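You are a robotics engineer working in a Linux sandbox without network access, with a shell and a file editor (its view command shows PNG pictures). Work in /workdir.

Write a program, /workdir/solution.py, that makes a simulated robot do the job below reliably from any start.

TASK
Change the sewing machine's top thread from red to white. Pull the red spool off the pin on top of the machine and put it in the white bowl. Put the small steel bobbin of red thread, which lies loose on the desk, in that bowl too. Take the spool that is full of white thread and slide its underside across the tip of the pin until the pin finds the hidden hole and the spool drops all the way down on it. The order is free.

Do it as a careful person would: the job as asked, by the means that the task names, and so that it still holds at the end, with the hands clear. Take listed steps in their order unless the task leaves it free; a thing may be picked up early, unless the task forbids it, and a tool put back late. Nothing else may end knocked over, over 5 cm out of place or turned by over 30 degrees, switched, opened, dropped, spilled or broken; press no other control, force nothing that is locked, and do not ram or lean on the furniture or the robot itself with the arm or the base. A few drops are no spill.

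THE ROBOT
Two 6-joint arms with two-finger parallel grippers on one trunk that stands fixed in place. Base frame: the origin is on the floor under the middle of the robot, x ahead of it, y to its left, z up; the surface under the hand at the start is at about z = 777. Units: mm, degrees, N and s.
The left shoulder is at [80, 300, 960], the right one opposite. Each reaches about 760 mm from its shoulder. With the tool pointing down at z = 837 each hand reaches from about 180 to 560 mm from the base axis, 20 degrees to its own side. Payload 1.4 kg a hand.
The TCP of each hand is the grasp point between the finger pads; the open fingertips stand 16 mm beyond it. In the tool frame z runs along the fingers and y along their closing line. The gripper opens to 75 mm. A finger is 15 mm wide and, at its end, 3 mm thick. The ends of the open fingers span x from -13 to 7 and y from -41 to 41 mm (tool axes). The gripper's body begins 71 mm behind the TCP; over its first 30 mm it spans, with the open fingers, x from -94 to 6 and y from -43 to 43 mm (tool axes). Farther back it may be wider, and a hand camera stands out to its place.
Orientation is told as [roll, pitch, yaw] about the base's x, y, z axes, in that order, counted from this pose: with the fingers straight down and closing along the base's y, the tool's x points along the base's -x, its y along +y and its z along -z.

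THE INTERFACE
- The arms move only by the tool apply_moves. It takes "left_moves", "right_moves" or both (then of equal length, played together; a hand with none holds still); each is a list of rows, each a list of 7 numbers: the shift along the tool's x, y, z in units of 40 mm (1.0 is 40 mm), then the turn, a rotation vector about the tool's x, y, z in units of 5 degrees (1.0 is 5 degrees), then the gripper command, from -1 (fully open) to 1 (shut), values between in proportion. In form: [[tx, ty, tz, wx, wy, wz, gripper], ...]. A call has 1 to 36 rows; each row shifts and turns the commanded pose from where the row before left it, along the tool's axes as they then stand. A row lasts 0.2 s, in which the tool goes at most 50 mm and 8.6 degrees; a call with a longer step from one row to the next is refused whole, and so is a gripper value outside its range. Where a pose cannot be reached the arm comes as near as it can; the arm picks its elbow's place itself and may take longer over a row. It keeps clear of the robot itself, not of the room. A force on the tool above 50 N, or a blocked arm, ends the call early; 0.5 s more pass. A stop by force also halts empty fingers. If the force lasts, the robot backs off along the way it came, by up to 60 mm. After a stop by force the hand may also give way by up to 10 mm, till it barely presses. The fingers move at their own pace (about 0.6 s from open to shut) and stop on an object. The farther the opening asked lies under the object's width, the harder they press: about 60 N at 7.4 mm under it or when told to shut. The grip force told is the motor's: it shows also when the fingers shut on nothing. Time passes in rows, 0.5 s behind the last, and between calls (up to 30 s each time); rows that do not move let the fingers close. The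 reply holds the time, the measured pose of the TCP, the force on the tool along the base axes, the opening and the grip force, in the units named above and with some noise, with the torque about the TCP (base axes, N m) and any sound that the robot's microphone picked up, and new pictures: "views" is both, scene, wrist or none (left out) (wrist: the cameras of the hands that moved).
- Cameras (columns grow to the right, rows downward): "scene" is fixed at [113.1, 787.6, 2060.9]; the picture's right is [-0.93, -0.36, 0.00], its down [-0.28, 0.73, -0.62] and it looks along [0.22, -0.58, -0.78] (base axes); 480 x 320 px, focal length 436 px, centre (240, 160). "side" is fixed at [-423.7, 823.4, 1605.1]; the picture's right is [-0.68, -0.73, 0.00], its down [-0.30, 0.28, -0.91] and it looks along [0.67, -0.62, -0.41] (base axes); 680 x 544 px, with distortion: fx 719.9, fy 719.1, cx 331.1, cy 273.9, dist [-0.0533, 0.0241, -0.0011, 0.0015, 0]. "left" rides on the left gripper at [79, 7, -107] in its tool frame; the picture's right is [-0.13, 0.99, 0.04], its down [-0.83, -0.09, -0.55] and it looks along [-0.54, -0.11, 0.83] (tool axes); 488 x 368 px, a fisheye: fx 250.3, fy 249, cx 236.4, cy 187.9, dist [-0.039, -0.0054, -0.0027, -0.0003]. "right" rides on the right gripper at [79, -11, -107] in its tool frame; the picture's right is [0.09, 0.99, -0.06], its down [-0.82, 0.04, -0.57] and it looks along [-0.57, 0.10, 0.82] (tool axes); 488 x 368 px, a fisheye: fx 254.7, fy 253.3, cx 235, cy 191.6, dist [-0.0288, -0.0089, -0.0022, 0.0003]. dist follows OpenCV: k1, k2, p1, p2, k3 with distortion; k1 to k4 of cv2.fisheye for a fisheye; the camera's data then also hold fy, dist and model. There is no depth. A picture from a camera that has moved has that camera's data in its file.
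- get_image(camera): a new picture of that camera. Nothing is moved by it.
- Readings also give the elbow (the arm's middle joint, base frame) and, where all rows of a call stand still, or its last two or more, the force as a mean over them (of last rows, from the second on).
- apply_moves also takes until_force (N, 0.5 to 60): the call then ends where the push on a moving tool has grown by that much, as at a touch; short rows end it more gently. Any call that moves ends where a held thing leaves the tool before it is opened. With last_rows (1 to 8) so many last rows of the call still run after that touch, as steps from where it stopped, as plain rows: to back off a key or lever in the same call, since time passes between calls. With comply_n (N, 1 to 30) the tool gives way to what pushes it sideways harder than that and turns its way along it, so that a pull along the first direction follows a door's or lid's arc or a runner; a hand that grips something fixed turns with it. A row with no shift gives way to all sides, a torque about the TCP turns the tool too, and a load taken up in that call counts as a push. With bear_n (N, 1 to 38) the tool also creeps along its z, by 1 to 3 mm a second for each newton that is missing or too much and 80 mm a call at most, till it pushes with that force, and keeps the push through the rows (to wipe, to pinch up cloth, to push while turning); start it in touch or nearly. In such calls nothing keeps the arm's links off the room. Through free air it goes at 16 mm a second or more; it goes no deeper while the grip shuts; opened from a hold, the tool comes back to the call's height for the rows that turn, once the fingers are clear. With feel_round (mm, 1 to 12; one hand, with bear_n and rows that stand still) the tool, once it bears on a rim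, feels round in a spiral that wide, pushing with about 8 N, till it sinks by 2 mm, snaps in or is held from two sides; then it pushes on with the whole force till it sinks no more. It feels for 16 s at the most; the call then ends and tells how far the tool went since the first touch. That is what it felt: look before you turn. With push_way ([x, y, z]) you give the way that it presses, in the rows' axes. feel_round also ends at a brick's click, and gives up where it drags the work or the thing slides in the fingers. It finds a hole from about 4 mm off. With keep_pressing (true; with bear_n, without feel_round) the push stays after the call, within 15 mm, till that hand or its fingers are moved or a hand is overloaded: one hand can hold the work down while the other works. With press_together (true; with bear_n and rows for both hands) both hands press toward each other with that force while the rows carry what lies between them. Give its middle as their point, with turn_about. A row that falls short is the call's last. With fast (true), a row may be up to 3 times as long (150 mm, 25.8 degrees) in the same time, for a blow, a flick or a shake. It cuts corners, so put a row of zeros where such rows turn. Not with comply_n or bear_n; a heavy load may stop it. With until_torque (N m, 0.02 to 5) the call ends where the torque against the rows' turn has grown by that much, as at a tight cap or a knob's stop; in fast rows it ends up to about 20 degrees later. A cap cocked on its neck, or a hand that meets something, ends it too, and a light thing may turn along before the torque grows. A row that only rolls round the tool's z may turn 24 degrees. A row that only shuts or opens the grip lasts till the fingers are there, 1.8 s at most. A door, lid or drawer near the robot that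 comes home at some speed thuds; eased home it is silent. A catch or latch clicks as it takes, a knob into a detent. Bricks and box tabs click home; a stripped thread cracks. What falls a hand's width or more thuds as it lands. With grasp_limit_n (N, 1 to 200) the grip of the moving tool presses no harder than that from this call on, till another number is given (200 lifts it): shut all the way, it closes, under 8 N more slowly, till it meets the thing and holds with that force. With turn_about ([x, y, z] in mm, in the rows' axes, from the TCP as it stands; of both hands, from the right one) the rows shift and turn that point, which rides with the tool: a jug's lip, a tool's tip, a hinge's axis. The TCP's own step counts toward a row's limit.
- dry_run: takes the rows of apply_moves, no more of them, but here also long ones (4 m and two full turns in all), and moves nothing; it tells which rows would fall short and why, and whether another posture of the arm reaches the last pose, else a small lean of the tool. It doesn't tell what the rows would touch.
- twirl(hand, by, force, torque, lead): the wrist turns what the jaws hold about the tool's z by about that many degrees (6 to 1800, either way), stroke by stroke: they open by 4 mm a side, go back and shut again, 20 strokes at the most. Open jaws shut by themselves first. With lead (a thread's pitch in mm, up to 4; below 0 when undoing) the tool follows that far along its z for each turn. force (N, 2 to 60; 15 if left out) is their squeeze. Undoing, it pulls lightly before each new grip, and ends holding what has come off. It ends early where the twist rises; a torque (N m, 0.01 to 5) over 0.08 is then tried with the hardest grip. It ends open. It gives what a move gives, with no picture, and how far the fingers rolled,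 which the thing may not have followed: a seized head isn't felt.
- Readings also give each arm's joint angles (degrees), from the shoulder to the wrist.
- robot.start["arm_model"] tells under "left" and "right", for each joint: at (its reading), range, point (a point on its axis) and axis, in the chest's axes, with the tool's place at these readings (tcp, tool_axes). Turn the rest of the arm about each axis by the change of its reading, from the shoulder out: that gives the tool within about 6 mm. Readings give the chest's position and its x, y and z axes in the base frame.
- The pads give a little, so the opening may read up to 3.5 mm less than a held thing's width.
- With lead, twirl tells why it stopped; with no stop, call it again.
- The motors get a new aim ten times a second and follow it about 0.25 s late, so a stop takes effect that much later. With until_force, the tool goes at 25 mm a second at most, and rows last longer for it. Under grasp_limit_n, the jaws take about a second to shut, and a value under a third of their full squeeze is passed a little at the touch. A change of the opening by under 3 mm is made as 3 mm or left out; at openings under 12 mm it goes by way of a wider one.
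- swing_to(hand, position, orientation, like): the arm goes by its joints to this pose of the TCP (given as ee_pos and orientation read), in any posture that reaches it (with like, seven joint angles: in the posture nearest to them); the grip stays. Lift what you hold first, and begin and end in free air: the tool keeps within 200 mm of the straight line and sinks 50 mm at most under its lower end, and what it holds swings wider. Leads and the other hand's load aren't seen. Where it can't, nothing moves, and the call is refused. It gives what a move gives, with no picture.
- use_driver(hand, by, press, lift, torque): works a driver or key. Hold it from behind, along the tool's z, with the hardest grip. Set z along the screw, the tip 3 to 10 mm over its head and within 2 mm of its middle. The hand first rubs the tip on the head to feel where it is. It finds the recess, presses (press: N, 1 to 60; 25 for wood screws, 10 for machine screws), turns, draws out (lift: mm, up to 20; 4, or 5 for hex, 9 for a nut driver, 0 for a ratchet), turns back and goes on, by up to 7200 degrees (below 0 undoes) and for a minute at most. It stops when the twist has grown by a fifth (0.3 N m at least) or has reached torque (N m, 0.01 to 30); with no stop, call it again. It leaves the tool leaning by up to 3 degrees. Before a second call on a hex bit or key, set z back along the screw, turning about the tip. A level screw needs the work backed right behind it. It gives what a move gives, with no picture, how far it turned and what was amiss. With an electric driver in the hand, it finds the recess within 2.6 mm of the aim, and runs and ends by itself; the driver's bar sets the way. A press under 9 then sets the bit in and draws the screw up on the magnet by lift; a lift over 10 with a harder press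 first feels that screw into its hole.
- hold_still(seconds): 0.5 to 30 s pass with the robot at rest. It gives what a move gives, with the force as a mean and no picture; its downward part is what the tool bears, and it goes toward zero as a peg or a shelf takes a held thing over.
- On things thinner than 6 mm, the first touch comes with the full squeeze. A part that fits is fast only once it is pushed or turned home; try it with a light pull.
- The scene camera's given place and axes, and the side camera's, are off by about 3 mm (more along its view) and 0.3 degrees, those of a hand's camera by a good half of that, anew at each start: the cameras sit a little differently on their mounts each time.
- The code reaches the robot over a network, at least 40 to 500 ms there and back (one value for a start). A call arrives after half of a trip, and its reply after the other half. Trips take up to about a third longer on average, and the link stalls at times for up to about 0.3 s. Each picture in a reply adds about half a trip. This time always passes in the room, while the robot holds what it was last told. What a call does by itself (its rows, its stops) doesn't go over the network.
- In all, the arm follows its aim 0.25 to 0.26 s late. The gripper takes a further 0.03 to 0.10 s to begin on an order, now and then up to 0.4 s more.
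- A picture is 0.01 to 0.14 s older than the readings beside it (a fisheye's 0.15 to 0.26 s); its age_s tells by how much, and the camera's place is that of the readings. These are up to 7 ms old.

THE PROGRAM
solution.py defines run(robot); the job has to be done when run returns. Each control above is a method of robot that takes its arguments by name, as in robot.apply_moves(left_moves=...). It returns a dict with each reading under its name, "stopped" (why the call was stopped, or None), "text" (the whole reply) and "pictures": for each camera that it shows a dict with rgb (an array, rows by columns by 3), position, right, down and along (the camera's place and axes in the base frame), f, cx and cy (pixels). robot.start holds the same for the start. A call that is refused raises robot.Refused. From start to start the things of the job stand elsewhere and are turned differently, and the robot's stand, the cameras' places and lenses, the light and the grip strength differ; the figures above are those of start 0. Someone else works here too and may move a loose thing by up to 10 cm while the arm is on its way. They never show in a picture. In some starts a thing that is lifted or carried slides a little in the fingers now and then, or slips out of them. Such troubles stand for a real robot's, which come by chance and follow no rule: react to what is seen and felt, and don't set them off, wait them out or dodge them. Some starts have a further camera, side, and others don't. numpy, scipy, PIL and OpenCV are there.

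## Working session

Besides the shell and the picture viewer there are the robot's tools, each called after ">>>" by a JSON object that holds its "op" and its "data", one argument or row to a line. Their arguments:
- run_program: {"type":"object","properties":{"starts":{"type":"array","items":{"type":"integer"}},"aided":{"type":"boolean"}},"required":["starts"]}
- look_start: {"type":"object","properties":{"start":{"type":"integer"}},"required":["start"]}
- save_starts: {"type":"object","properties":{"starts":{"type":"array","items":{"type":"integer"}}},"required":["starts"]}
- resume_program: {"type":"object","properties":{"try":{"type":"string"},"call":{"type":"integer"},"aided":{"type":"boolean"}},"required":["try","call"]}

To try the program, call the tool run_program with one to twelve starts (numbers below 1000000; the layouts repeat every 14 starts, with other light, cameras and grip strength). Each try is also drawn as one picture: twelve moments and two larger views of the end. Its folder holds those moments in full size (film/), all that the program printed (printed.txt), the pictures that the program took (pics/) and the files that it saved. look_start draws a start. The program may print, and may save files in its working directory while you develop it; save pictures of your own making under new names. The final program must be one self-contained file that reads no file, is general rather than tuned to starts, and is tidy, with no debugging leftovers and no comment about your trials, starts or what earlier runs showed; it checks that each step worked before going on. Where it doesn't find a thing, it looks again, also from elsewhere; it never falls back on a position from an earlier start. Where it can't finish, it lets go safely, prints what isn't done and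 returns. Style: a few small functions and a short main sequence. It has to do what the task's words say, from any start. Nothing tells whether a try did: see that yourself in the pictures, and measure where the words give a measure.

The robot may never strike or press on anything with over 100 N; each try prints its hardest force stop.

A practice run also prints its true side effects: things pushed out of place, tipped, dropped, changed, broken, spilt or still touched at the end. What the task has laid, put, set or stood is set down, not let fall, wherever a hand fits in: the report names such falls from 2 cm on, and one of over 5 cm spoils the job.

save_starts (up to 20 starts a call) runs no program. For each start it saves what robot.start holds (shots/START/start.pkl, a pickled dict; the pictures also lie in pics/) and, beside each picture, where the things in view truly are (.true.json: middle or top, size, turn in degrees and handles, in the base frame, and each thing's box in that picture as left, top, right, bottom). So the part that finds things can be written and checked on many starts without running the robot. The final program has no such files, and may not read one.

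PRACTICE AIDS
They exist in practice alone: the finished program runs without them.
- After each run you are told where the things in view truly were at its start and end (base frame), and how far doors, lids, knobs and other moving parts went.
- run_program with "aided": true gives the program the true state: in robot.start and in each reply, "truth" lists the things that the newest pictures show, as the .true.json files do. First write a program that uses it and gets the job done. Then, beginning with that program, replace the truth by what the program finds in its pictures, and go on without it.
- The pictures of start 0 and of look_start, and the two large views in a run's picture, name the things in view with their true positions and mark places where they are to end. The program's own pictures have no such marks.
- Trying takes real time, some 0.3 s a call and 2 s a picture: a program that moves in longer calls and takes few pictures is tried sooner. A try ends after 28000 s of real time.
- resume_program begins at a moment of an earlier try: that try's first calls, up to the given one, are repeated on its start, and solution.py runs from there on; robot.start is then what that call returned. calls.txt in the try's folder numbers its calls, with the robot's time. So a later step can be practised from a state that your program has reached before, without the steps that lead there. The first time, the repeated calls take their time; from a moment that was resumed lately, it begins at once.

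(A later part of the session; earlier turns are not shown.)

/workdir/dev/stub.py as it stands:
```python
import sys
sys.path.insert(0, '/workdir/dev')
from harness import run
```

>>> {"op": "resume_program", "data": {
  "try": "012_start3",
  "call": 121
}}

```text
start 3: the program ran to its end; ended at 385 s after 94 calls; force stops 0; side effects: spool white is still touched; picture: runs/015_start3/film.png
truly, at the start (base frame, mm): red thread spool middle [530.0, -67.0, 988.0], turned -5.0 degrees; button bowl middle [399.0, -346.0, 719.0], turned -14.0 degrees; red bobbin middle [322.0, -146.0, 705.0], turned 58.0 degrees; white thread spool middle [356.0, 50.0, 723.0], turned -52.0 degrees; spool pin top [530.0, -67.0, 965.0], turned -5.0 degrees; reverse button middle [488.0, 177.0, 895.0], slid to -0.0 (shut 0.0, open 3.0); start button middle [488.0, 177.0, 858.0], slid to -0.0 (shut 0.0, open 3.0); bobbin cover middle [480.0, 175.0, 768.0], slid to 0.0 (shut 0.0, open 30.0); hand wheel middle [513.0, -148.0, 912.0], turned to 0.0 degrees (shut 0.0, open 360.0); needle bar middle [546.0, 168.0, 829.0], slid to 0.1 (shut 0.0, open 26.0); soft tape measure middle [303.0, 290.0, 700.0], its own corners [[247.0, -405.0, 700.0], [374.0, 983.0, 700.0], [359.0, 984.0, 700.0], [232.0, -404.0, 700.0]], 100% lying open; blue test strip middle [443.0, 399.0, 700.0], its own corners [[368.0, 357.0, 700.0], [516.0, 357.0, 700.0], [518.0, 440.0, 700.0], [369.0, 440.0, 700.0]], 100% lying open; presser foot middle [558.0, 168.0, 798.0], slid to 7.4 (shut 0.0, open 7.0); stitch pattern dial middle [449.0, -66.0, 897.0], turned to -35.0 degrees (shut -35.0, open 35.0); sewing machine power switch middle [483.0, -133.0, 728.0], slid to 0.0 (shut 0.0, open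 9.0); stitch length dial middle [449.0, -66.0, 825.0], turned to -20.0 degrees (shut -60.0, open 60.0)
truly, at the end (base frame, mm): red thread spool middle [411.0, -342.0, 721.0], turned -92.0 degrees; button bowl middle [400.0, -346.0, 719.0], turned -14.0 degrees; red bobbin middle [379.0, -342.0, 712.0], turned 12.0 degrees; white thread spool middle [531.0, -51.0, 1061.0], turned -60.0 degrees; spool pin top [530.0, -67.0, 965.0], turned -5.0 degrees; hand wheel middle [513.0, -148.0, 912.0], turned to -0.0 degrees (shut 0.0, open 360.0); stitch pattern dial middle [449.0, -66.0, 897.0], turned to -35.0 degrees (shut -35.0, open 35.0); sewing machine middle [531.0, 45.0, 856.0], turned -95.0 degrees; stitch length dial middle [449.0, -66.0, 825.0], turned to -20.0 degrees (shut -60.0, open 60.0); speed slider middle [437.0, -40.0, 742.0], slid to 0.0 (shut 0.0, open 37.0); presser foot middle [558.0, 168.0, 798.0], slid to 7.4 (shut 0.0, open 7.0); sewing machine power switch middle [483.0, -133.0, 728.0], slid to 0.0 (shut 0.0, open 9.0); bobbin cover middle [480.0, 175.0, 768.0], slid to 0.0 (shut 0.0, open 30.0); sewing machine cord middle [625.0, -288.0, 730.0]
truly, parts that move: reverse button slides from 0 (shut) to 3 (open) mm: -0 at the start, -0 to -0 on the way, -0 at the end; start button slides from 0 (shut) to 3 (open) mm: -0 at the start, -0 to -0 on the way, -0 at the end; bobbin cover slides from 0 (shut) to 30 (open) mm: 0 at the start, 0 to 0 on the way, 0 at the end; hand wheel turns from 0 (shut) to 360 (open) degrees: 0 at the start, 0 to 0 on the way, -0 at the end; needle bar slides from 0 (shut) to 26 (open) mm: 0.1 at the start, 0.1 to 0.1 on the way, 0.1 at the end; presser foot slides from 0 (shut) to 7 (open) mm: 7.4 at the start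, 7.4 to 7.4 on the way, 7.4 at the end; stitch pattern dial turns from -35 (shut) to 35 (open) degrees: -35 at the start, -35 to -35 on the way, -35 at the end; sewing machine power switch slides from 0 (shut) to 9 (open) mm: 0 at the start, 0 to 0 on the way, 0 at the end
```

```bash
cd /workdir; cat $(ls -d runs/*_start3 | tail -1)/log.txt
```

```text
pre 25 (4, 0) start [4.4 0.4 8.6]
[ 2.4 -1.9  2.5] 1 13,0,-9
pre 25 (0, 4) start [-0.1  4.8  9. ]
[ 6.9 -5.5  4.6] 3 10,5,4 10,7,-5 3,12,-18
pre 25 (-4, -3) start [-4.  -2.5  7.7]
[ 5.3 -3.7  1.2] 1 -1,-3,-19
pre 25 (3, -5) start [ 3.  -5.6  5.2]
[ 5.8 -4.4  6.8] 3 8,-6,5 12,-6,-5 14,-5,-12
pre 18 (-4, 0) start [-4.   0.5  8. ]
[ 3.1 -1.6  0.2] 1 -2,0,-15
pre 18 (0, -4) start [-0.2 -4.4  8.7]
[ 2.7 -1.8  8.7] 3 8,-4,6 12,-5,2 13,-4,-9
pre 18 (4, 4) start [3.9 3.9 6.8]
[ 5.2 -3.9  7.6] 29 6,4,6 6,3,5 5,4,6 6,4,5 5,4,6 6,4,5 6,5,6 7,5,5 6,5,6 6,5,6 6,4,6 7,4,6 6,3,6 7,3,6 6,2,7 7,3,6 6,2,6 8,2,6 6,1,6 8,2,6 6,2,6 8,3,6 5,3,6 8,4,6 5,4,6 8,5,6 4,5,6 10,8,-5 -2,12,-16
```

```bash
cd /workdir && cp dev/stub.py solution.py && cat src/a_vision.py
```

```text
"""Change a sewing machine's top thread from red to white.

Units are mm and degrees. A pose is a 4x4 matrix; most functions also take stacks of them.
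Shapes are given at their nominal size and are multiplied by the measured scale.
"""
from dataclasses import dataclass

import cv2
import numpy as np
from numpy.linalg import inv, norm
from scipy.optimize import least_squares
from scipy.spatial.transform import Rotation

RNG = np.random.default_rng(0)
X, Y, Z = np.eye(3)


class Trouble(Exception):
    """A step did not work."""


# ---------------------------------------------------------------- geometry

def unit(vectors):
    return vectors / (norm(vectors, axis=-1, keepdims=True) + 1e-9)


def ramp(values, low, high):
    return np.clip((values - low) / (high - low), 0, 1)


def grid(*ranges):
    """All combinations of the ranges, one in each row."""
    return np.stack(np.meshgrid(*ranges, indexing="ij"), -1).reshape(-1, len(ranges)).astype(float)


def shift(offsets):
    poses = np.tile(np.eye(4), np.shape(offsets)[:-1] + (1, 1))
    poses[..., :3, 3] = offsets
    return poses


def turn(axis, degrees):
    matrices = Rotation.from_rotvec(np.outer(degrees, axis), degrees=True).as_matrix()
    poses = np.tile(np.eye(4), np.shape(degrees) + (1, 1))
    poses[..., :3, :3] = matrices.reshape(np.shape(degrees) + (3, 3))
    return poses


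def rise(heights):
    return shift(np.multiply.outer(heights, Z))


def origin(poses):
    return poses[..., :3, 3]


def placed(poses, points):
    """Rows of points, carried from the poses' own axes into the outer ones."""
    return points @ np.swapaxes(poses[..., :3, :3], -1, -2) + poses[..., None, :3, 3]


def rated(score, crowd):
    return np.concatenate([score(crowd[first:first + 2000]) for first in range(0, len(crowd), 2000)])


def maximise(score, guess, spread, samples=300, rounds=30):
    """The best score within guess +- spread and where it lies: a random scan, then evolution."""
    low, high = np.subtract(guess, spread), np.add(guess, spread)
    crowd = RNG.uniform(low, high, (samples, len(spread)))
    crowd[0] = guess
    marks = rated(score, crowd)
    for _ in range(rounds):
        best = np.argsort(-marks)[:25]
        a, b, c = crowd[RNG.choice(best, (3, 50))]
        young = np.clip(a + 0.7 * (b - c), low, high)
        crowd, marks = np.vstack([crowd[best], young]), np.r_[marks[best], score(young)]
    return marks.max(), crowd[marks.argmax()]


def best_of(findings):
    return max(findings, key=lambda finding: finding[0])


def scan(score, guesses, spread):
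    """The best score around the most promising of many guesses, and where it lies."""
    promising = guesses[np.argsort(-rated(score, guesses))[:6]]
    return best_of(maximise(score, guess, spread) for guess in promising)


# ---------------------------------------------------------------- pictures

PALE, REDDISH, DARK = np.diag([4.0, 3.0, 3.0])
WHITE, GREEN, RED, WOOD = range(4)


def sample(image, pixels):
    """The image at these pixels; not a number outside it."""
    rows = np.float32(pixels - 0.5).reshape(len(pixels), -1, 2)
    values = cv2.remap(image, rows, None, cv2.INTER_LINEAR, borderValue=[np.nan] * 3)
    return values.reshape(pixels.shape[:-1] + (3,))


class View:
    """A picture with its camera. Its layers tell how pale, reddish and dark each pixel is."""

    def __init__(self, picture, correction=np.eye(4)):
        pose = shift(picture["position"])
        pose[:3, :3] = np.transpose([picture[axis] for axis in ("right", "down", "along")])
        self.pose, self.picture = correction @ pose, picture
        rgb = np.float32(picture["rgb"])
        lowest = np.where(rgb.max(2) < 250, rgb.min(2), 0)
        white = np.median(rgb[lowest >= np.percentile(lowest, 95)], 0) + 1
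        self.rgb = cv2.GaussianBlur(rgb, (0, 0), 0.7) * white.mean() / white
        r, g, b = cv2.split(np.log(self.rgb + 20))
        self.layers = cv2.merge([b - r, r - g, -(r + g + b) / 3])

    def project(self, points):
        lens = self.picture
        local = (points - origin(self.pose)) @ self.pose[:3, :3]
        aside = np.hypot(local[..., 0], local[..., 1]) + 1e-9
        radius, terms = np.arctan2(aside, local[..., 2]), list(lens.get("dist", []))
        if lens.get("model") != "fisheye":
            radius, terms = np.tan(np.minimum(radius, 1)), terms[:2]
        radius = np.minimum(radius, 1.5)
        radius *= np.polyval(terms[::-1] + [1], radius ** 2)
        focal = lens["f"], lens.get("fy", lens["f"])
        return local[..., :2] * (radius / aside)[..., None] * focal + (lens["cx"], lens["cy"])

    def colours(self, points, colour):
        """How white, green, red or wooden these points look, from 0 to 1."""
        pale, reddish, dark = np.moveaxis(sample(self.layers, self.project(points)), -1, 0)
        green, red, wood = ramp(-reddish, 0.04, 0.14), ramp(reddish, 0.35, 0.6), ramp(-pale, 0.12, 0.35)
        return ((1 - green) * (1 - wood) * ramp(-dark, 4.4, 5.2), green, red, wood * (1 - ramp(reddish, 0.6, 0.7)))[colour]


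# ---------------------------------------------------------------- the things

def loop(radii, angles, heights):
    """A closed line on a body of revolution, through five corners. Angle 0 faces the camera."""
    radius, angle, height = (np.interp(np.linspace(0, 4, 33), range(5), np.broadcast_to(corners, 5))
                             for corners in (radii, np.radians(angles), heights))
    return np.c_[radius * np.cos(angle), radius * np.sin(angle), height]


def disc(radius, height):
    return loop(radius, [0, 90, 180, 270, 360], height)


def band(radius, half):
    return loop(radius, [86, -86, -86, 86, 86], np.multiply(half, [1, 1, -1, -1, 1]))


def outline(radius, half):
    return loop(radius, [86, 274, 274, 446, 446], np.multiply(half, [1, 1, -1, -1, 1]))


@dataclass(frozen=True, eq=False)
class Thing:
    """A body of revolution about its z; its patches are (border, how it differs from around)."""
    name: str
    radius: float
    half: float
    patches: tuple


RED_SPOOL = Thing("red spool", 13.5, 25.1, ((band(12.8, 22), REDDISH),))
WHITE_SPOOL = Thing("white spool", 13.5, 25.1, ((outline(13.2, 25.1), PALE), (disc(4, 25.1), DARK)))
BOBBIN = Thing("bobbin", 10.2, 5.8,
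               ((disc(10.2, 5.8), PALE), (disc(3, 5.8), DARK), (band(9.3, 5), REDDISH)))
BOWL = Thing("bowl", 59.5, 20.7, ((disc(59.5, 20), PALE),))
PIN = Thing("pin", 2.5, 23, ((outline(2.5, 23), DARK),))


def likeness(view, thing, scale, poses):
    """How well the picture shows the thing's borders at each pose, from 0 to 1."""
    to_eye, axes = origin(view.pose - poses), poses[:, :3, 2]
    axes = np.where(np.sum(axes * to_eye, 1, keepdims=True) < 0, -axes, axes)
    across = unit(np.cross(axes, to_eye))
    frames = scale * np.stack([np.cross(across, axes), across, axes], 1)
    total, weights = 0, 1e-9
    for border, contrast in thing.patches:
        pixels = view.project(origin(poses)[:, None] + border @ frames)
        middle, step = (pixels[:, 1:] + pixels[:, :-1]) / 2, np.diff(pixels, axis=1)
        inward, length = unit(step[..., ::-1] * [1, -1]), norm(step, axis=-1) + 1e-9
        change = sample(view.layers, middle + 1.3 * inward) - sample(view.layers, middle - 1.3 * inward)
        edge = np.nan_to_num(np.maximum(change @ contrast, 0) + np.minimum(2 * abs(change[..., 2]), 0.3))
        weight = np.sqrt(np.maximum(-np.sum(np.sum(middle * inward, -1) * length, 1), 0))
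        total = total + weight * np.average(edge / (edge + 0.7), 1, length)
        weights = weights + weight
    return total / weights


def fit(view, thing, scale, guess, spread, samples=300):
    """Likeness and pose of the thing, sought along the guess's x, y, z and turned about its y."""
    def poses(steps):
        return guess @ shift(steps[..., :3]) @ turn(Y, steps[..., 3])

    mark, step = maximise(lambda steps: likeness(view, thing, scale, poses(steps)), 0, spread, samples)
    return mark, poses(step)


# The machine's frame lies on the desk under the pin: x to its back, y to its needle end.
PIN_FOOT, PIN_LENGTH = 286, 46
SEAT_HEIGHT = PIN_FOOT + RED_SPOOL.half
DESK_HEIGHT = 750
MACHINE_BOXES = np.array([
    [(-94, -72, 0), (78, 308, 74)],       # bed
    [(-78, -66, 74), (55, 52, 268)],      # column
    [(-64, -60, 135), (48, 312, 284)],    # arm and head
    [(-75, 220, 74), (20, 312, 230)],     # needle and buttons
    [(-95, -32, 110), (-78, 16, 237)],    # dials
    [(-3, -3, 284), (3, 3, 332)],         # pin
    [(-50, -99, 189), (30, -66, 269)],    # hand wheel
    [(-108, -30, 35), (-97, 270, 76)]])   # slider and cover handle
MACHINE_PAINT = [  # points, the way they face, their colour
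    (grid([-52, 22], [-52, 50, 110, 170, 220, 272], [283]), Z, WHITE),
    (grid([-50, -32, -15, 2, 20], [291], [281]), Z, GREEN),
    (grid([-48, -12, 24], [300], [175, 220, 265]), Y, GREEN),
    (grid([-66], [228, 285], [205, 262]), -X, GREEN),
    (grid([-20, -5, 10], [-88], [258]), Z, GREEN),
    (grid([-22, 12], [-97], [215, 240]), -Y, GREEN),
    (grid([-90], [-16, 0], [135, 213]), -X, GREEN),
    (grid([0], [0], [296, 303, 310]), Z, RED),
    (grid([-78], range(-50, 230, 45), [74]), Z, WHITE),
    (grid([-108], range(-50, 300, 56), [0]), -X, WOOD),
    (grid([100], range(-50, 300, 68), [74]), Z, WOOD),
    (grid([-80, -30, 50], [-90], [0]), -Y, WOOD),
    (grid([-80, -10, 60], [325], [0]), Y, WOOD)]


def machine_likeness(views, frames, scales):
    """How well the machine's colours appear in the views for each frame and scale."""
    marks = 0
    for view in views:
        for points, facing, colour in MACHINE_PAINT:
            points = placed(frames, np.multiply.outer(scales, points))
            slant = np.einsum("npk,nk->np", unit(origin(view.pose) - points), frames[:, :3, :3] @ facing)
            agreement = (view.colours(points, colour) - 0.3) * (1 if colour in (WHITE, WOOD) else 2)
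            marks = marks + np.nansum(agreement * ramp(slant, 0, 0.15), 1)
    return marks


def find_machine(views):
    """The machine's rough frame and scale, sought all over the room ahead of the robot."""
    def unpack(steps):
        x, y, yaw, scale = steps.T
        middle = shift(np.c_[x, y, DESK_HEIGHT * scale]) @ turn(Z, yaw)
        return middle @ shift(np.outer(scale, -120 * Y)), scale

    def score(steps):
        return machine_likeness(views, *unpack(steps))

    coarse = grid(range(250, 950, 18), range(-750, 751, 18), range(-70, 71, 7), [0.96, 1.04])
    frames, scales = unpack(scan(score, coarse, [40, 40, 10, 0.06])[1][None])
    return frames[0], scales[0]
```

```bash
cd /workdir && cat src/b_arm.py
```

```text
# ---------------------------------------------------------------- the arms

# A posture is the arm's azimuth, its wrist's place out and up from the shoulder, and three wrist angles.
UPPER_ARM, FOREARM, ELBOW_BEND, SHOULDER_OUT, WRIST_LINK = 264, 252.3, 13.75, 20, 73.9
WRIST_TO_TCP = np.array([44, 0, 166.8])
FINGERTIP, OPEN, GRIP_FORCE = 16, 52, 50
POSTURE_MM = np.array([10, 1, 1, 5, 5, 5])
HAND_SPHERES = np.array([  # x, y, z in the tool's axes, and radius
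    *[(x, side * y, z, radius) for side in (-1, 1) for x, y, z, radius in
      [(-4, 29, -14, 8), (-12, 30, -45, 17), (-40, 30, -55, 15), (-18, 26, -88, 26), (-72, 26, -88, 26)]],
    (-44, 0, -130, 35), (-44, 0, -180, 38), (40, 0, -122, 12)])
FOREARM_RADIUS, CAMERA_RADIUS, LOAD_RADIUS = 40, 17, 35
PLATFORM = np.array([[(-600, -800, -960), (85, 800, -100)]])


def pose_of(postures):
    azimuth, out, up, dip, swing, roll = np.moveaxis(postures, -1, 0)
    wrist = turn(Z, azimuth) @ shift(np.stack([out + SHOULDER_OUT, 0 * out, up], -1))
    return wrist @ turn(Y, dip) @ rise(WRIST_LINK) @ turn(X, swing) @ turn(Z, roll) @ shift(WRIST_TO_TCP)


def posture_of(poses):
    x, y, z = np.moveaxis(origin(poses @ shift(-WRIST_TO_TCP)), -1, 0)
    azimuth = np.degrees(np.arctan2(y, x))
    m = turn(Z, -azimuth) @ poses
    dip = np.arctan2(m[..., 0, 2], m[..., 2, 2]) % (2 * np.pi)
    swing, roll = -np.arcsin(np.clip(m[..., 1, 2], -1, 1)), np.arctan2(m[..., 1, 0], m[..., 1, 1])
    out, up = np.hypot(x, y) - SHOULDER_OUT - WRIST_LINK * np.sin(dip), z - WRIST_LINK * np.cos(dip)
    return np.stack([azimuth, out, up, *np.degrees([dip, swing, roll])], -1)


def arm_of(postures):
    """For rows of postures: how far they are from the arm's limits, and points along the forearm."""
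    azimuth, out, up, dip, swing, roll = postures.T
    wrist = up + 1j * out
    cosine = (UPPER_ARM ** 2 + abs(wrist) ** 2 - FOREARM ** 2) / (2 * UPPER_ARM * abs(wrist))
    elbow = UPPER_ARM * np.exp(1j * (np.angle(wrist) - np.arccos(np.clip(cosine, -1, 1))))
    bend = dip - np.angle(wrist - elbow, deg=True) - ELBOW_BEND
    slack = np.min([2 * (UPPER_ARM + FOREARM - 3 - abs(wrist)), out - 100, 3 * (100 - abs(azimuth)),
                    3 * (86 - abs(bend)), 3 * (80 - abs(swing)), 3 * (116 - abs(roll))], 0)
    motor = wrist + (WRIST_LINK - 66j) * np.exp(1j * np.radians(dip))
    forearm = np.c_[np.linspace(elbow, wrist, 5, axis=1), motor]
    points = np.stack([forearm.imag + SHOULDER_OUT, 0 * forearm.real, forearm.real], -1)
    return slack, placed(turn(Z, azimuth), points)


def box_distance(points, boxes):
    """From each point to the nearest of the boxes; below zero inside one."""
    nearest = np.inf
    for low, high in boxes:
        beyond = np.maximum(low - points, points - high)
        nearest = np.minimum(nearest, norm(np.maximum(beyond, 0), axis=-1) + np.minimum(beyond.max(-1), 0))
    return nearest


class Hand:
    """An arm with its gripper and camera. Root and error turn what it tells into where it truly is."""

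    def __init__(self, robot, side):
        self.robot, self.side, self.reply = robot, side, robot.start
        outward = 1 if side == "left" else -1
        self.told_root = self.root = shift([60, 300 * outward, 960])
        self.rest = np.array([10 * outward, 150, 370, 130, 0, 0])
        self.error, self.aim, self.opening = np.zeros(6), self.told_posture(), OPEN
        self.load = self.hold = None
        self.mount = inv(self.told_pose()) @ View(robot.start["pictures"][side]).pose
        self.spheres = np.vstack([HAND_SPHERES, np.r_[origin(self.mount @ rise(-12)), CAMERA_RADIUS]])

    def read(self, name):
        return np.array(self.reply[f"{self.side}_{name}"])

    def told_pose(self):
        roll, pitch, yaw = self.read("orientation")
        return shift(self.read("ee_pos")) @ turn(Z, yaw) @ turn(Y, pitch) @ turn(X, roll) @ turn(Y, 180)

    def told_posture(self):
        return posture_of(inv(self.told_root) @ self.told_pose())

    def posture(self):
        return self.told_posture() + self.error

    def pose(self):
        return self.root @ pose_of(self.posture())

    def posture_at(self, poses):
        return posture_of(inv(self.root) @ poses)

    def lifted(self, poses, height):
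        """The poses raised by height; at the end of the arm's reach they also tip up a little."""
        poses = rise(height) @ poses
        stretch = norm(self.posture_at(poses)[..., 1:3], axis=-1)
        return poses @ shift(30 * X) @ turn(Y, -np.clip((stretch - 500) / 4, 0, height / 5)) @ shift(-30 * X)

    def view(self):
        picture = self.robot.get_image(camera=self.side)["pictures"][self.side]
        return View(picture, self.pose() @ inv(self.told_pose()))

    def play(self, rows, **options):
        rows = np.c_[rows, np.full(len(rows), 1 - 2 * self.opening / 75)]
        for first in range(0, len(rows), 36):
            moves = {f"{self.side}_moves": rows[first:first + 36].tolist()}
            self.reply = self.robot.apply_moves(**moves, **options)
            if self.reply["stopped"]:
                self.aim = self.told_posture()
                raise Trouble(self.reply["stopped"])

    def follow(self, postures, pace=28):
        """Lead the arm's aim through the postures, about pace mm in each row."""
        stops = np.vstack([self.aim, np.subtract(postures, self.error)])
        lengths = np.r_[0, np.cumsum(norm(np.diff(stops, axis=0) * POSTURE_MM, axis=1))]
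        marks = np.linspace(0, lengths[-1], int(lengths[-1] / pace) + 2)
        poses = pose_of(np.transpose([np.interp(marks, lengths, column) for column in stops.T]))
        steps = inv(poses[:-1]) @ poses[1:]
        self.aim = stops[-1]
        self.play(np.c_[origin(steps) / 40, Rotation.from_matrix(steps[:, :3, :3]).as_rotvec(degrees=True) / 5])

    def move(self, target, within=1.5, corrections=4):
        """Go straight to a near pose, and make up for what the soft joints leave short."""
        self.follow(self.posture_at(target), pace=10)
        for _ in range(corrections):
            if norm(origin(self.pose() - target)) > within:
                self.aim = self.told_posture()
                self.follow(self.posture_at(target), pace=10)

    def grip(self, opening):
        if opening != self.opening:
            self.opening = opening
            self.play(np.zeros((3, 6)), grasp_limit_n=GRIP_FORCE)
```

```bash
cd /workdir && cat src/c_job.py
```

```text
# ---------------------------------------------------------------- the workplace

HOVER = 62
HEADINGS = turn(Z, np.arange(0, 360, 10))
BOWL_SPOTS = np.array([  # from the bowl's foot: ahead, aside and up, and the spot's worth
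    (16, 0, 10, 1), (0, 16, 10, 1), (0, -16, 10, 1), (-16, 0, 10, 1),
    (-10, 0, 22, 0.3), (-28, 0, 32, 0.1), (-34, 0, 42, 0.05), (-42, 0, 48, 0.02)])
BOWL_FLOOR, BED_HEIGHT = 8, 74
SEEN = 0.5


class Workplace:
    """What is known of the room: the pose of a spool seated on the pin, the scale, and the things' places."""

    def __init__(self, robot):
        self.robot, self.hands = robot, [Hand(robot, "left"), Hand(robot, "right")]
        self.seat, self.scale, self.places = np.eye(4), 1, {}

    @property
    def frame(self):
        return self.seat @ rise(-SEAT_HEIGHT * self.scale)

    def at(self, points):
        return placed(self.frame, self.scale * np.asarray(points))

    def in_bowl(self, points):
        bowl = origin(self.places[BOWL]) if BOWL in self.places else np.inf
        return norm((points - bowl)[..., :2], axis=-1) < 0.8 * self.scale * BOWL.radius

    def obstacles(self, without):
        boxes = [*(MACHINE_BOXES * self.scale), [(-2000, -2000, -500), (2000, 2000, 0)]]
        for thing in self.places.keys() - {without}:
            place = inv(self.frame) @ self.places[thing]
            if thing is BOWL:
                boxes += [(rim * (1, 1, 0), rim) for rim in placed(place, self.scale * disc(BOWL.radius, BOWL.half)[1::2])]
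            else:
                size = self.scale * extent(thing, place[:3, 2])
                boxes.append((origin(place) - size, origin(place) + size))
        return np.array(boxes)

    def ease(self, hand, postures, without=None, load=-20):
        """How many mm each posture is from the arm's limits and from touching anything."""
        rows = postures.reshape(-1, 6)
        slack, forearm = arm_of(rows - hand.error)
        near, spheres = slack > -30, np.vstack([hand.spheres, (0, 0, 0, load)])
        centres = np.concatenate([placed(pose_of(rows[near]), spheres[:, :3]), forearm[near]], 1)
        radii = np.r_[spheres[:, 3], np.full(forearm.shape[1], FOREARM_RADIUS)]
        room = box_distance(placed(inv(self.frame) @ hand.root, centres), self.obstacles(without))
        room = np.minimum(room, box_distance(centres, PLATFORM)) - radii
        slack[near] = np.minimum(slack[near], room.min(1))
        return slack.reshape(postures.shape[:-1])

    def merit(self, hand, poses, without=None, lift=HOVER, ample=25):
        """From 0 to 1: how comfortably the hand reaches each pose and rises from it."""
        postures = hand.posture_at(poses)
        ease = self.ease(hand, postures, without)
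        above = hand.posture_at(hand.lifted(poses[ease > 0], lift))
        ease[ease > 0] = np.minimum(ease[ease > 0], self.ease(hand, above, without))
        return ramp(ease, 0, ample) * np.exp(-abs(postures[..., 4:]).sum(-1) / 400)

    def travel(self, hand, goal):
        """Take the hand to a posture along a clear way; the other hand goes to rest first."""
        for other in self.hands:
            if other is not hand and norm((other.posture() - other.rest) * POSTURE_MM) > 80:
                other.follow(self.way(other, other.rest))
        hand.follow(self.way(hand, goal))

    def way(self, hand, goal):
        """Postures that lead to the goal: in and up from the start, across, then out and down."""
        start = hand.posture()

        def corners(detours):
            ways = np.tile([start, 0.8 * start + 0.2 * goal, 0.2 * start + 0.8 * goal, goal], (len(detours), 1, 1))
            ways[:, 1:3, :4] += detours.reshape(-1, 2, 4)
            return ways

        def clearance(ways):
            postures = np.linspace(ways[:, :-1], ways[:, 1:], 8, axis=2)
            return self.ease(hand, postures, load=LOAD_RADIUS)

        def score(detours):
            ways = corners(detours)
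            lengths = norm(np.diff(ways, axis=1) * POSTURE_MM, axis=-1)
            tight = np.maximum(45 - clearance(ways), 0) / 15
            return -np.sum(lengths * (1 + np.mean(tight ** 4, -1)), 1)

        best = corners(maximise(score, 0, [15, 150, 250, 25] * 2, 100, 8)[1][None])
        room = clearance(best).ravel()
        if room.min() < min(0, room[0] - 3, room[-1] - 3):
            raise Trouble(f"no clear way for the {hand.side} arm")
        return best[0, 1:]


def extent(thing, axis):
    """How far a thing reaches from its centre, in directions that have these cosines with its axis."""
    return thing.half * abs(axis) + thing.radius * np.sqrt(np.maximum(1 - axis ** 2, 0))


def bearing(vector):
    return np.degrees(np.arctan2(vector[1], vector[0]))


def pick_best(merits, poses):
    index = np.unravel_index(merits.argmax(), merits.shape)
    return merits[index], poses[index]


# ---------------------------------------------------------------- looking

def viewpoint(work, hand, point, distance, upward, heading, pitch):
    """Merit and pose for a look at the point, as near to the wished one as there is room."""
    changes = grid(np.geomspace(0.7, 2.5, 14), range(-60, 61, 10), range(-40, 41, 8))
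    sight = placed(hand.mount, np.outer(distance * changes[:, 0], unit(np.array([0, -upward, 1]))))
    facing = turn(Z, bearing(point - origin(hand.root)) + heading + changes[:, 1]) @ turn(Y, 180 - pitch - changes[:, 2])
    poses = shift(point) @ facing @ shift(-sight)
    cost = 3 * abs(np.log(changes[:, 0])) + abs(changes[:, 1:]).sum(1) / 60
    return pick_best(work.merit(hand, poses, lift=0, ample=50) ** 2 * np.exp(-cost), poses)


def look_at(work, hands, point, *wish):
    merit, pose, hand = best_of((*viewpoint(work, hand, point, *wish), hand) for hand in hands)
    if merit <= 0:
        raise Trouble("no room to look")
    work.travel(hand, hand.posture_at(pose))
    return hand.view()


def see_on_pin(work, view, thing, spread, samples=400):
    """Likeness and pose of a spool near the seat; the pose's y points away from the camera."""
    guess = shift(origin(work.seat)) @ turn(Z, bearing(origin(work.seat - view.pose)) - 90)
    return fit(view, thing, work.scale, guess, [spread, spread, spread, 8], samples)


def calibrate(work, hand):
    """Learn the hand's errors and the scale from several views of the red spool on the pin."""
    def misfit(unknowns):
        error, spool, (scale, blur) = np.r_[0, 0, 0, unknowns[:3]], unknowns[3:6], unknowns[6:]
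        told, seen, across = (np.array(column) for column in zip(*sightings))
        cameras = inv(hand.told_root @ pose_of(told + error) @ hand.mount)
        expected = placed(cameras, spool[None])[:, 0]
        return np.r_[np.ravel(unit(expected) - unit(seen)) / 0.004,
                     (norm(expected, axis=1) * (1 / norm(seen, axis=1) + blur / 4000) - scale) / 0.012,
                     np.sum(cameras[:, :3, 2] * across, 1) / 0.02,
                     error / 3, (blur - 1.1) / 0.4, (spool[2] - scale * (DESK_HEIGHT + SEAT_HEIGHT)) / 8]

    sightings, unknowns = [], np.r_[0, 0, 0, origin(work.seat), work.scale, 1]
    for wish in [(350, 0.3, 0, 50), (240, 0.1, 30, 45), (240, 0.55, -30, 70), (150, 0.1, -20, 55),
                 (150, 0.55, 20, 80), (150, 0.3, 0, 40), (350, 0.1, 0, 55)]:
        view = look_at(work, [hand], origin(work.seat), *wish)
        spread = 10 + 70 / 3 ** len(sightings)
        mark, pose = see_on_pin(work, view, RED_SPOOL, spread, int(5 * spread ** 2))
        if mark > SEEN:
            pose = inv(view.pose) @ pose
            sightings.append((hand.posture() - hand.error, origin(pose) / work.scale, pose[:3, 0]))
            unknowns = least_squares(misfit, unknowns, loss="soft_l1", x_scale="jac").x
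            hand.error[3:], work.scale = unknowns[:3], unknowns[6]
            hand.root = shift(origin(work.seat) - unknowns[3:6]) @ hand.told_root
    if len(sightings) < 4:
        raise Trouble("the red spool is not to be seen on the pin")


def resting(work, thing, feet, headings, tilts):
    """Poses of a thing that rests on these points, tilted toward these headings."""
    heights = work.scale * extent(thing, np.cos(np.radians(tilts)))
    return shift(feet) @ turn(Z, headings) @ rise(heights) @ turn(Y, tilts)


def see_on_desk(work, view, thing, around, radius):
    """Likeness and pose of a thing that stands or lies near a point, on the desk or in the bowl."""
    def look(tilt, headings):
        def poses(steps):
            return resting(work, thing, steps[..., :3], steps[..., 3], tilt)

        wood = view.colours(origin(resting(work, thing, feet, 0, tilt)), WOOD)
        likely = np.vstack([feet[0], feet[wood < 1]])
        guesses = np.vstack([np.insert(likely, 3, heading, 1) for heading in headings])
        mark, step = scan(lambda steps: likeness(view, thing, work.scale, poses(steps)), guesses, [6, 6, 4, 15])
        return mark, poses(step)

    steps = np.arange(-radius, radius + 1, 3)
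    feet = grid(around[0] + steps, around[1] + steps, [origin(work.frame)[2]])
    feet[box_distance(placed(inv(work.frame), feet), work.scale * MACHINE_BOXES[:1]) < 1, 2] += work.scale * BED_HEIGHT
    if thing is not BOWL:
        feet[work.in_bowl(feet), 2] += work.scale * BOWL_FLOOR
    ways = [(0, [0])] if thing is BOWL else [(0, [0]), (90, range(0, 180, 20))]
    return best_of(look(*way) for way in ways)


def survey(work, things):
    """Look along the desk, from one side after another, till the places of these things are known."""
    for wish in [(260, 0.25, 0, 0), (300, 0.25, 25, 25), (200, 0.3, -25, 10)]:
        if missing := [thing for thing in things if thing not in work.places]:
            spots = work.at(grid([-170], [-300, -90, 120, 330], [0]))
            views = [look_at(work, work.hands, spot, *wish) for spot in spots]
        for thing in missing:
            mark, place = best_of(see_on_desk(work, view, thing, spot, 170) for view, spot in zip(views, spots))
            if mark > SEEN:
                work.places[thing] = place


def look_again(work, view, thing):
    """Note where a loose thing is now; tells whether it has stayed where it was."""
    before = work.places.pop(thing)
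    near, place = see_on_desk(work, view, thing, origin(before), 3)
    mark, place = best_of([(near + 0.15, place), see_on_desk(work, view, thing, origin(before), 129)])
    if mark < SEEN:
        raise Trouble(f"the {thing.name} is no longer there")
    work.places[thing] = place
    return norm(origin(place - before)) < 6 and abs(place[:3, 2] @ before[:3, 2]) > 0.98


# ---------------------------------------------------------------- handling

def holds(work, thing):
    """The ways to hold a thing: tool poses in its axes, at growing angles to its axis."""
    up = 0.6 * work.scale * max(thing.half - thing.radius, 0)
    back = FINGERTIP + 3 - work.scale * min(thing.half, thing.radius)
    return rise(up) @ turn(Y, 180 - np.arange(0, 121, 5)) @ rise(-back)


def grips(work, hand, thing, places, worth):
    """Merits and poses of the level grips on a thing at each place, given the worth of each hold."""
    sides = (places[:, None] @ np.concatenate([HEADINGS, turn(Y, 180) @ HEADINGS]))
    poses = sides[:, abs(sides[0, :, 2, 1]) < 0.1, None] @ holds(work, thing)
    merits = np.zeros(poses.shape[:3])
    merits[..., worth > 0] = work.merit(hand, poses[:, :, worth > 0], thing)
    return merits * worth * (0.8 - 0.2 * poses[..., 2, 2]), poses


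def worth_of_holds(work, thing, goals):
    """For each hand, how well each way to hold the thing serves to bring it to one of the goals."""
    poses, worth = goals[0][:, None] @ holds(work, thing), goals[1][:, None]
    return {hand: np.max(work.merit(hand, poses, thing) * worth, 0, initial=0) for hand in work.hands}


def nearness(hand, poses):
    """A factor that favours poses right under the hand, so that a plan is kept once it is begun."""
    change = (hand.posture_at(poses) - hand.posture()) * POSTURE_MM * (1, 1, 0, 1, 1, 1)
    return 1 + np.exp(-norm(change, axis=-1) / 60)


def best_grip(work, thing, worths):
    found = {hand: grips(work, hand, thing, work.places[thing][None], worth) for hand, worth in worths.items()}
    return best_of((*pick_best(merits * nearness(hand, poses), poses), hand) for hand, (merits, poses) in found.items())


def goals_on_pin(work):
    return work.seat @ HEADINGS, np.ones(len(HEADINGS))


def goals_in_bowl(work, thing):
    """Poses in the bowl, best flat on its floor and apart from what lies there."""
    bowl = work.places[BOWL] @ rise(-work.scale * BOWL.half)
    bearings = [bearing(origin(bowl - hand.root)) for hand in work.hands]
    spot, heading, tilt = grid(range(len(BOWL_SPOTS)), np.add.outer(bearings, [-25, 0, 25]), range(-75, 91, 5)).T
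    spots = BOWL_SPOTS[spot.astype(int)]
    poses = resting(work, thing, origin(shift(origin(bowl)) @ turn(Z, heading) @ shift(work.scale * spots[:, :3])), heading, tilt)
    worth = spots[:, 3] * (1 - abs(np.sin(np.radians(2 * tilt))) / 4)
    for other in work.places.keys() - {BOWL, thing}:
        worth *= ramp(norm(origin(poses - work.places[other])[:, :2], axis=1), -5, 40)
    return poses, worth


def goals_for_new_grip(work, thing, goals):
    """Poses that lay a thing on the desk, from where a hand can take it on to the goals."""
    x, y, heading = grid(range(-235, -139, 30), range(-200, 401, 50), range(0, 360, 15)).T
    feet = work.at(np.c_[x, y, 0 * x])
    lying = resting(work, thing, feet, heading, 90)
    onward = np.max([grips(work, hand, thing, lying, worth)[0].max((1, 2))
                     for hand, worth in worth_of_holds(work, thing, goals).items()], 0)
    tilts, useful = np.array([[90], [75], [60]]), onward > 0
    poses = resting(work, thing, feet[useful], heading[useful], tilts)
    return poses.reshape(-1, 4, 4), np.ravel(onward[useful] * (tilts / 90) ** 2)


def close_in(work, plan, watched=None):
    """Bring a hand down toward the planned pose, planning anew whenever the watched thing has moved."""
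    heights = [HOVER, HOVER / 2]
    for _ in range(8):
        merit, pose, hand = plan()
        if merit <= 0:
            raise Trouble("no hand reaches there")
        if not heights:
            return hand, pose
        if heights[0] == HOVER:
            work.travel(hand, hand.posture_at(hand.lifted(pose, HOVER)))
        hand.move(hand.lifted(pose, heights.pop(0)), within=4)
        if watched and not look_again(work, hand.view(), watched):
            heights = [HOVER, HOVER / 2]
    raise Trouble(f"the {watched.name} does not stay in place")


def is_holding(work, hand):
    return hand.load is not None and abs(hand.read("finger_gap") + 2 - 2 * work.scale * hand.load.radius) < 7


def see_hold(work, hand):
    """Check that the hand has its load, and see how that sits in the fingers."""
    if not is_holding(work, hand):
        raise Trouble(f"the {hand.load.name} is not in the {hand.side} hand")
    _, pose = fit(hand.view(), hand.load, work.scale, hand.pose() @ inv(hand.hold), [8, 3, 10, 20], 3000)
    hand.hold = inv(pose) @ hand.pose()


def pick(work, thing, goals):
    """Take the thing in a way that serves for the goals; returns the hand that has it."""
    worths = worth_of_holds(work, thing, goals)
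    on_pin = work.places[thing] is work.seat
    hand, grip = close_in(work, lambda: best_grip(work, thing, worths), None if on_pin else thing)
    hand.move(grip, tries=3)
    hand.load, hand.hold = thing, inv(work.places.pop(thing)) @ grip
    hand.grip(0)
    hand.move(hand.lifted(grip, HOVER), within=3)
    see_hold(work, hand)
    return hand


def best_goal(work, hand, goals):
    poses, worth = goals[0] @ hand.hold, goals[1]
    return *pick_best(work.merit(hand, poses) * worth * nearness(hand, poses), poses), hand


def let_go(hand):
    hand.grip(min(hand.read("finger_gap") + 14, 75))
    hand.load = None
    hand.move(hand.lifted(hand.pose(), HOVER), within=6)
    hand.grip(OPEN)


def set_down(work, hand, find_goals, watched=None):
    """Set the hand's load down at the best of the goals, and see where it has come to rest."""
    _, pose = close_in(work, lambda: best_goal(work, hand, find_goals()), watched)
    hand.move(pose, within=2.5, tries=2)
    thing = hand.load
    work.places[thing] = pose @ inv(hand.hold)
    let_go(hand)
    view = hand.view()
    for seen in filter(None, (watched, thing)):
        look_again(work, view, seen)


def fetch(work, thing, goals):
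    """A hand that holds the thing fit for the goals; where no grip serves, it is first laid down for a new one."""
    def merit(goals):
        return best_grip(work, thing, worth_of_holds(work, thing, goals))[0]

    for _ in range(3):
        hand = next((hand for hand in work.hands if hand.load is thing), None)
        if hand is None:
            direct = merit(goals)
            detour = direct < 0.2 and merit(between := goals_for_new_grip(work, thing, goals)) > direct
            hand = pick(work, thing, between if detour else goals)
        if best_goal(work, hand, goals)[0] > 0.2 * max(map(max, worth_of_holds(work, thing, goals).values())):
            return hand
        between = goals_for_new_grip(work, thing, goals)
        set_down(work, hand, lambda: between)
    raise Trouble(f"no good grip on the {thing.name}")


def put_in_bowl(work, thing):
    hand = fetch(work, thing, goals_in_bowl(work, thing))
    set_down(work, hand, lambda: goals_in_bowl(work, thing), BOWL)


def put_on_pin(work, thing):
    """Bear the spool's underside on the pin's tip, slide it round until it sinks, and let it down."""
    hand = fetch(work, thing, goals_on_pin(work))
    tip = work.scale * PIN_LENGTH
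    work.travel(hand, hand.posture_at(hand.lifted(best_goal(work, hand, goals_on_pin(work))[1], HOVER)))
    see_hold(work, hand)
    _, seated, _ = best_goal(work, hand, goals_on_pin(work))
    hand.move(hand.lifted(seated, tip + 5), within=1, tries=8)
    hand.view()
    hand.play(np.zeros((4, 6)), bear_n=6, feel_round=8, push_way=list(-hand.pose()[2, :3]))
    hand.view()
    if origin(hand.pose() - seated)[2] > tip - 12:
        raise Trouble("the pin has not found the hole")
    hand.move(hand.lifted(seated, 6), within=4, tries=2)
    let_go(hand)
    check_pin(work, thing)


def check_pin(work, thing):
    view = look_at(work, work.hands, origin(work.seat), 150, 0.3, 0, 30)
    if see_on_pin(work, view, thing, 4)[0] > 0.2:
        work.places[thing] = work.seat


# ---------------------------------------------------------------- the job

def get_bearings(work):
    robot = work.robot
    for hand in work.hands:
        hand.follow([hand.posture() + (0, -100, 40, 0, 0, 0), hand.rest])
    fixed = [name for name in robot.start["pictures"] if name not in ("left", "right")]
    pictures = [reply["pictures"][name] for name in fixed for reply in (robot.start, robot.get_image(camera=name))]
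    frame, work.scale = find_machine([View(picture) for picture in pictures])
    work.places[RED_SPOOL] = work.seat = frame @ rise(work.scale * SEAT_HEIGHT)
    work.hands = [hand for hand in work.hands if norm(origin(work.seat - hand.root)) < 900]
    for hand in work.hands:
        calibrate(work, hand)
    survey(work, [BOWL, BOBBIN, WHITE_SPOOL])


def is_home(work, thing):
    place = work.places.get(thing)
    return place is work.seat if thing is WHITE_SPOOL else place is not None and work.in_bowl(origin(place))


def recover(work, thing):
    """After trouble: raise the hands, open the empty ones, and look for what has gone missing."""
    for hand in work.hands:
        if not is_holding(work, hand):
            hand.load = None
            hand.grip(OPEN)
        if work.ease(hand, hand.posture(), load=LOAD_RADIUS) < 10:
            hand.move(hand.lifted(hand.pose(), HOVER / 2), tries=1)
    held = any(hand.load is thing for hand in work.hands)
    if thing is not BOBBIN and not held and thing not in work.places:
        check_pin(work, thing)
    survey(work, [BOWL] if held else [BOWL, thing])
    return held or thing in work.places


def persist(work, step, thing):
    """Repeat a step till the thing is seen where it belongs."""
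    for _ in range(6):
        try:
            if not recover(work, thing) or is_home(work, thing):
                return
            step(work, thing)
        except Trouble as trouble:
            print(f"Trying again: {trouble}")


def run(robot):
    work = Workplace(robot)
    get_bearings(work)
    persist(work, put_in_bowl, BOBBIN)
    persist(work, put_in_bowl, RED_SPOOL)
    persist(work, put_on_pin, WHITE_SPOOL)
    for hand in work.hands:
        work.travel(hand, hand.rest)
    print([bool(is_home(work, thing)) for thing in (BOBBIN, RED_SPOOL, WHITE_SPOOL)])
```

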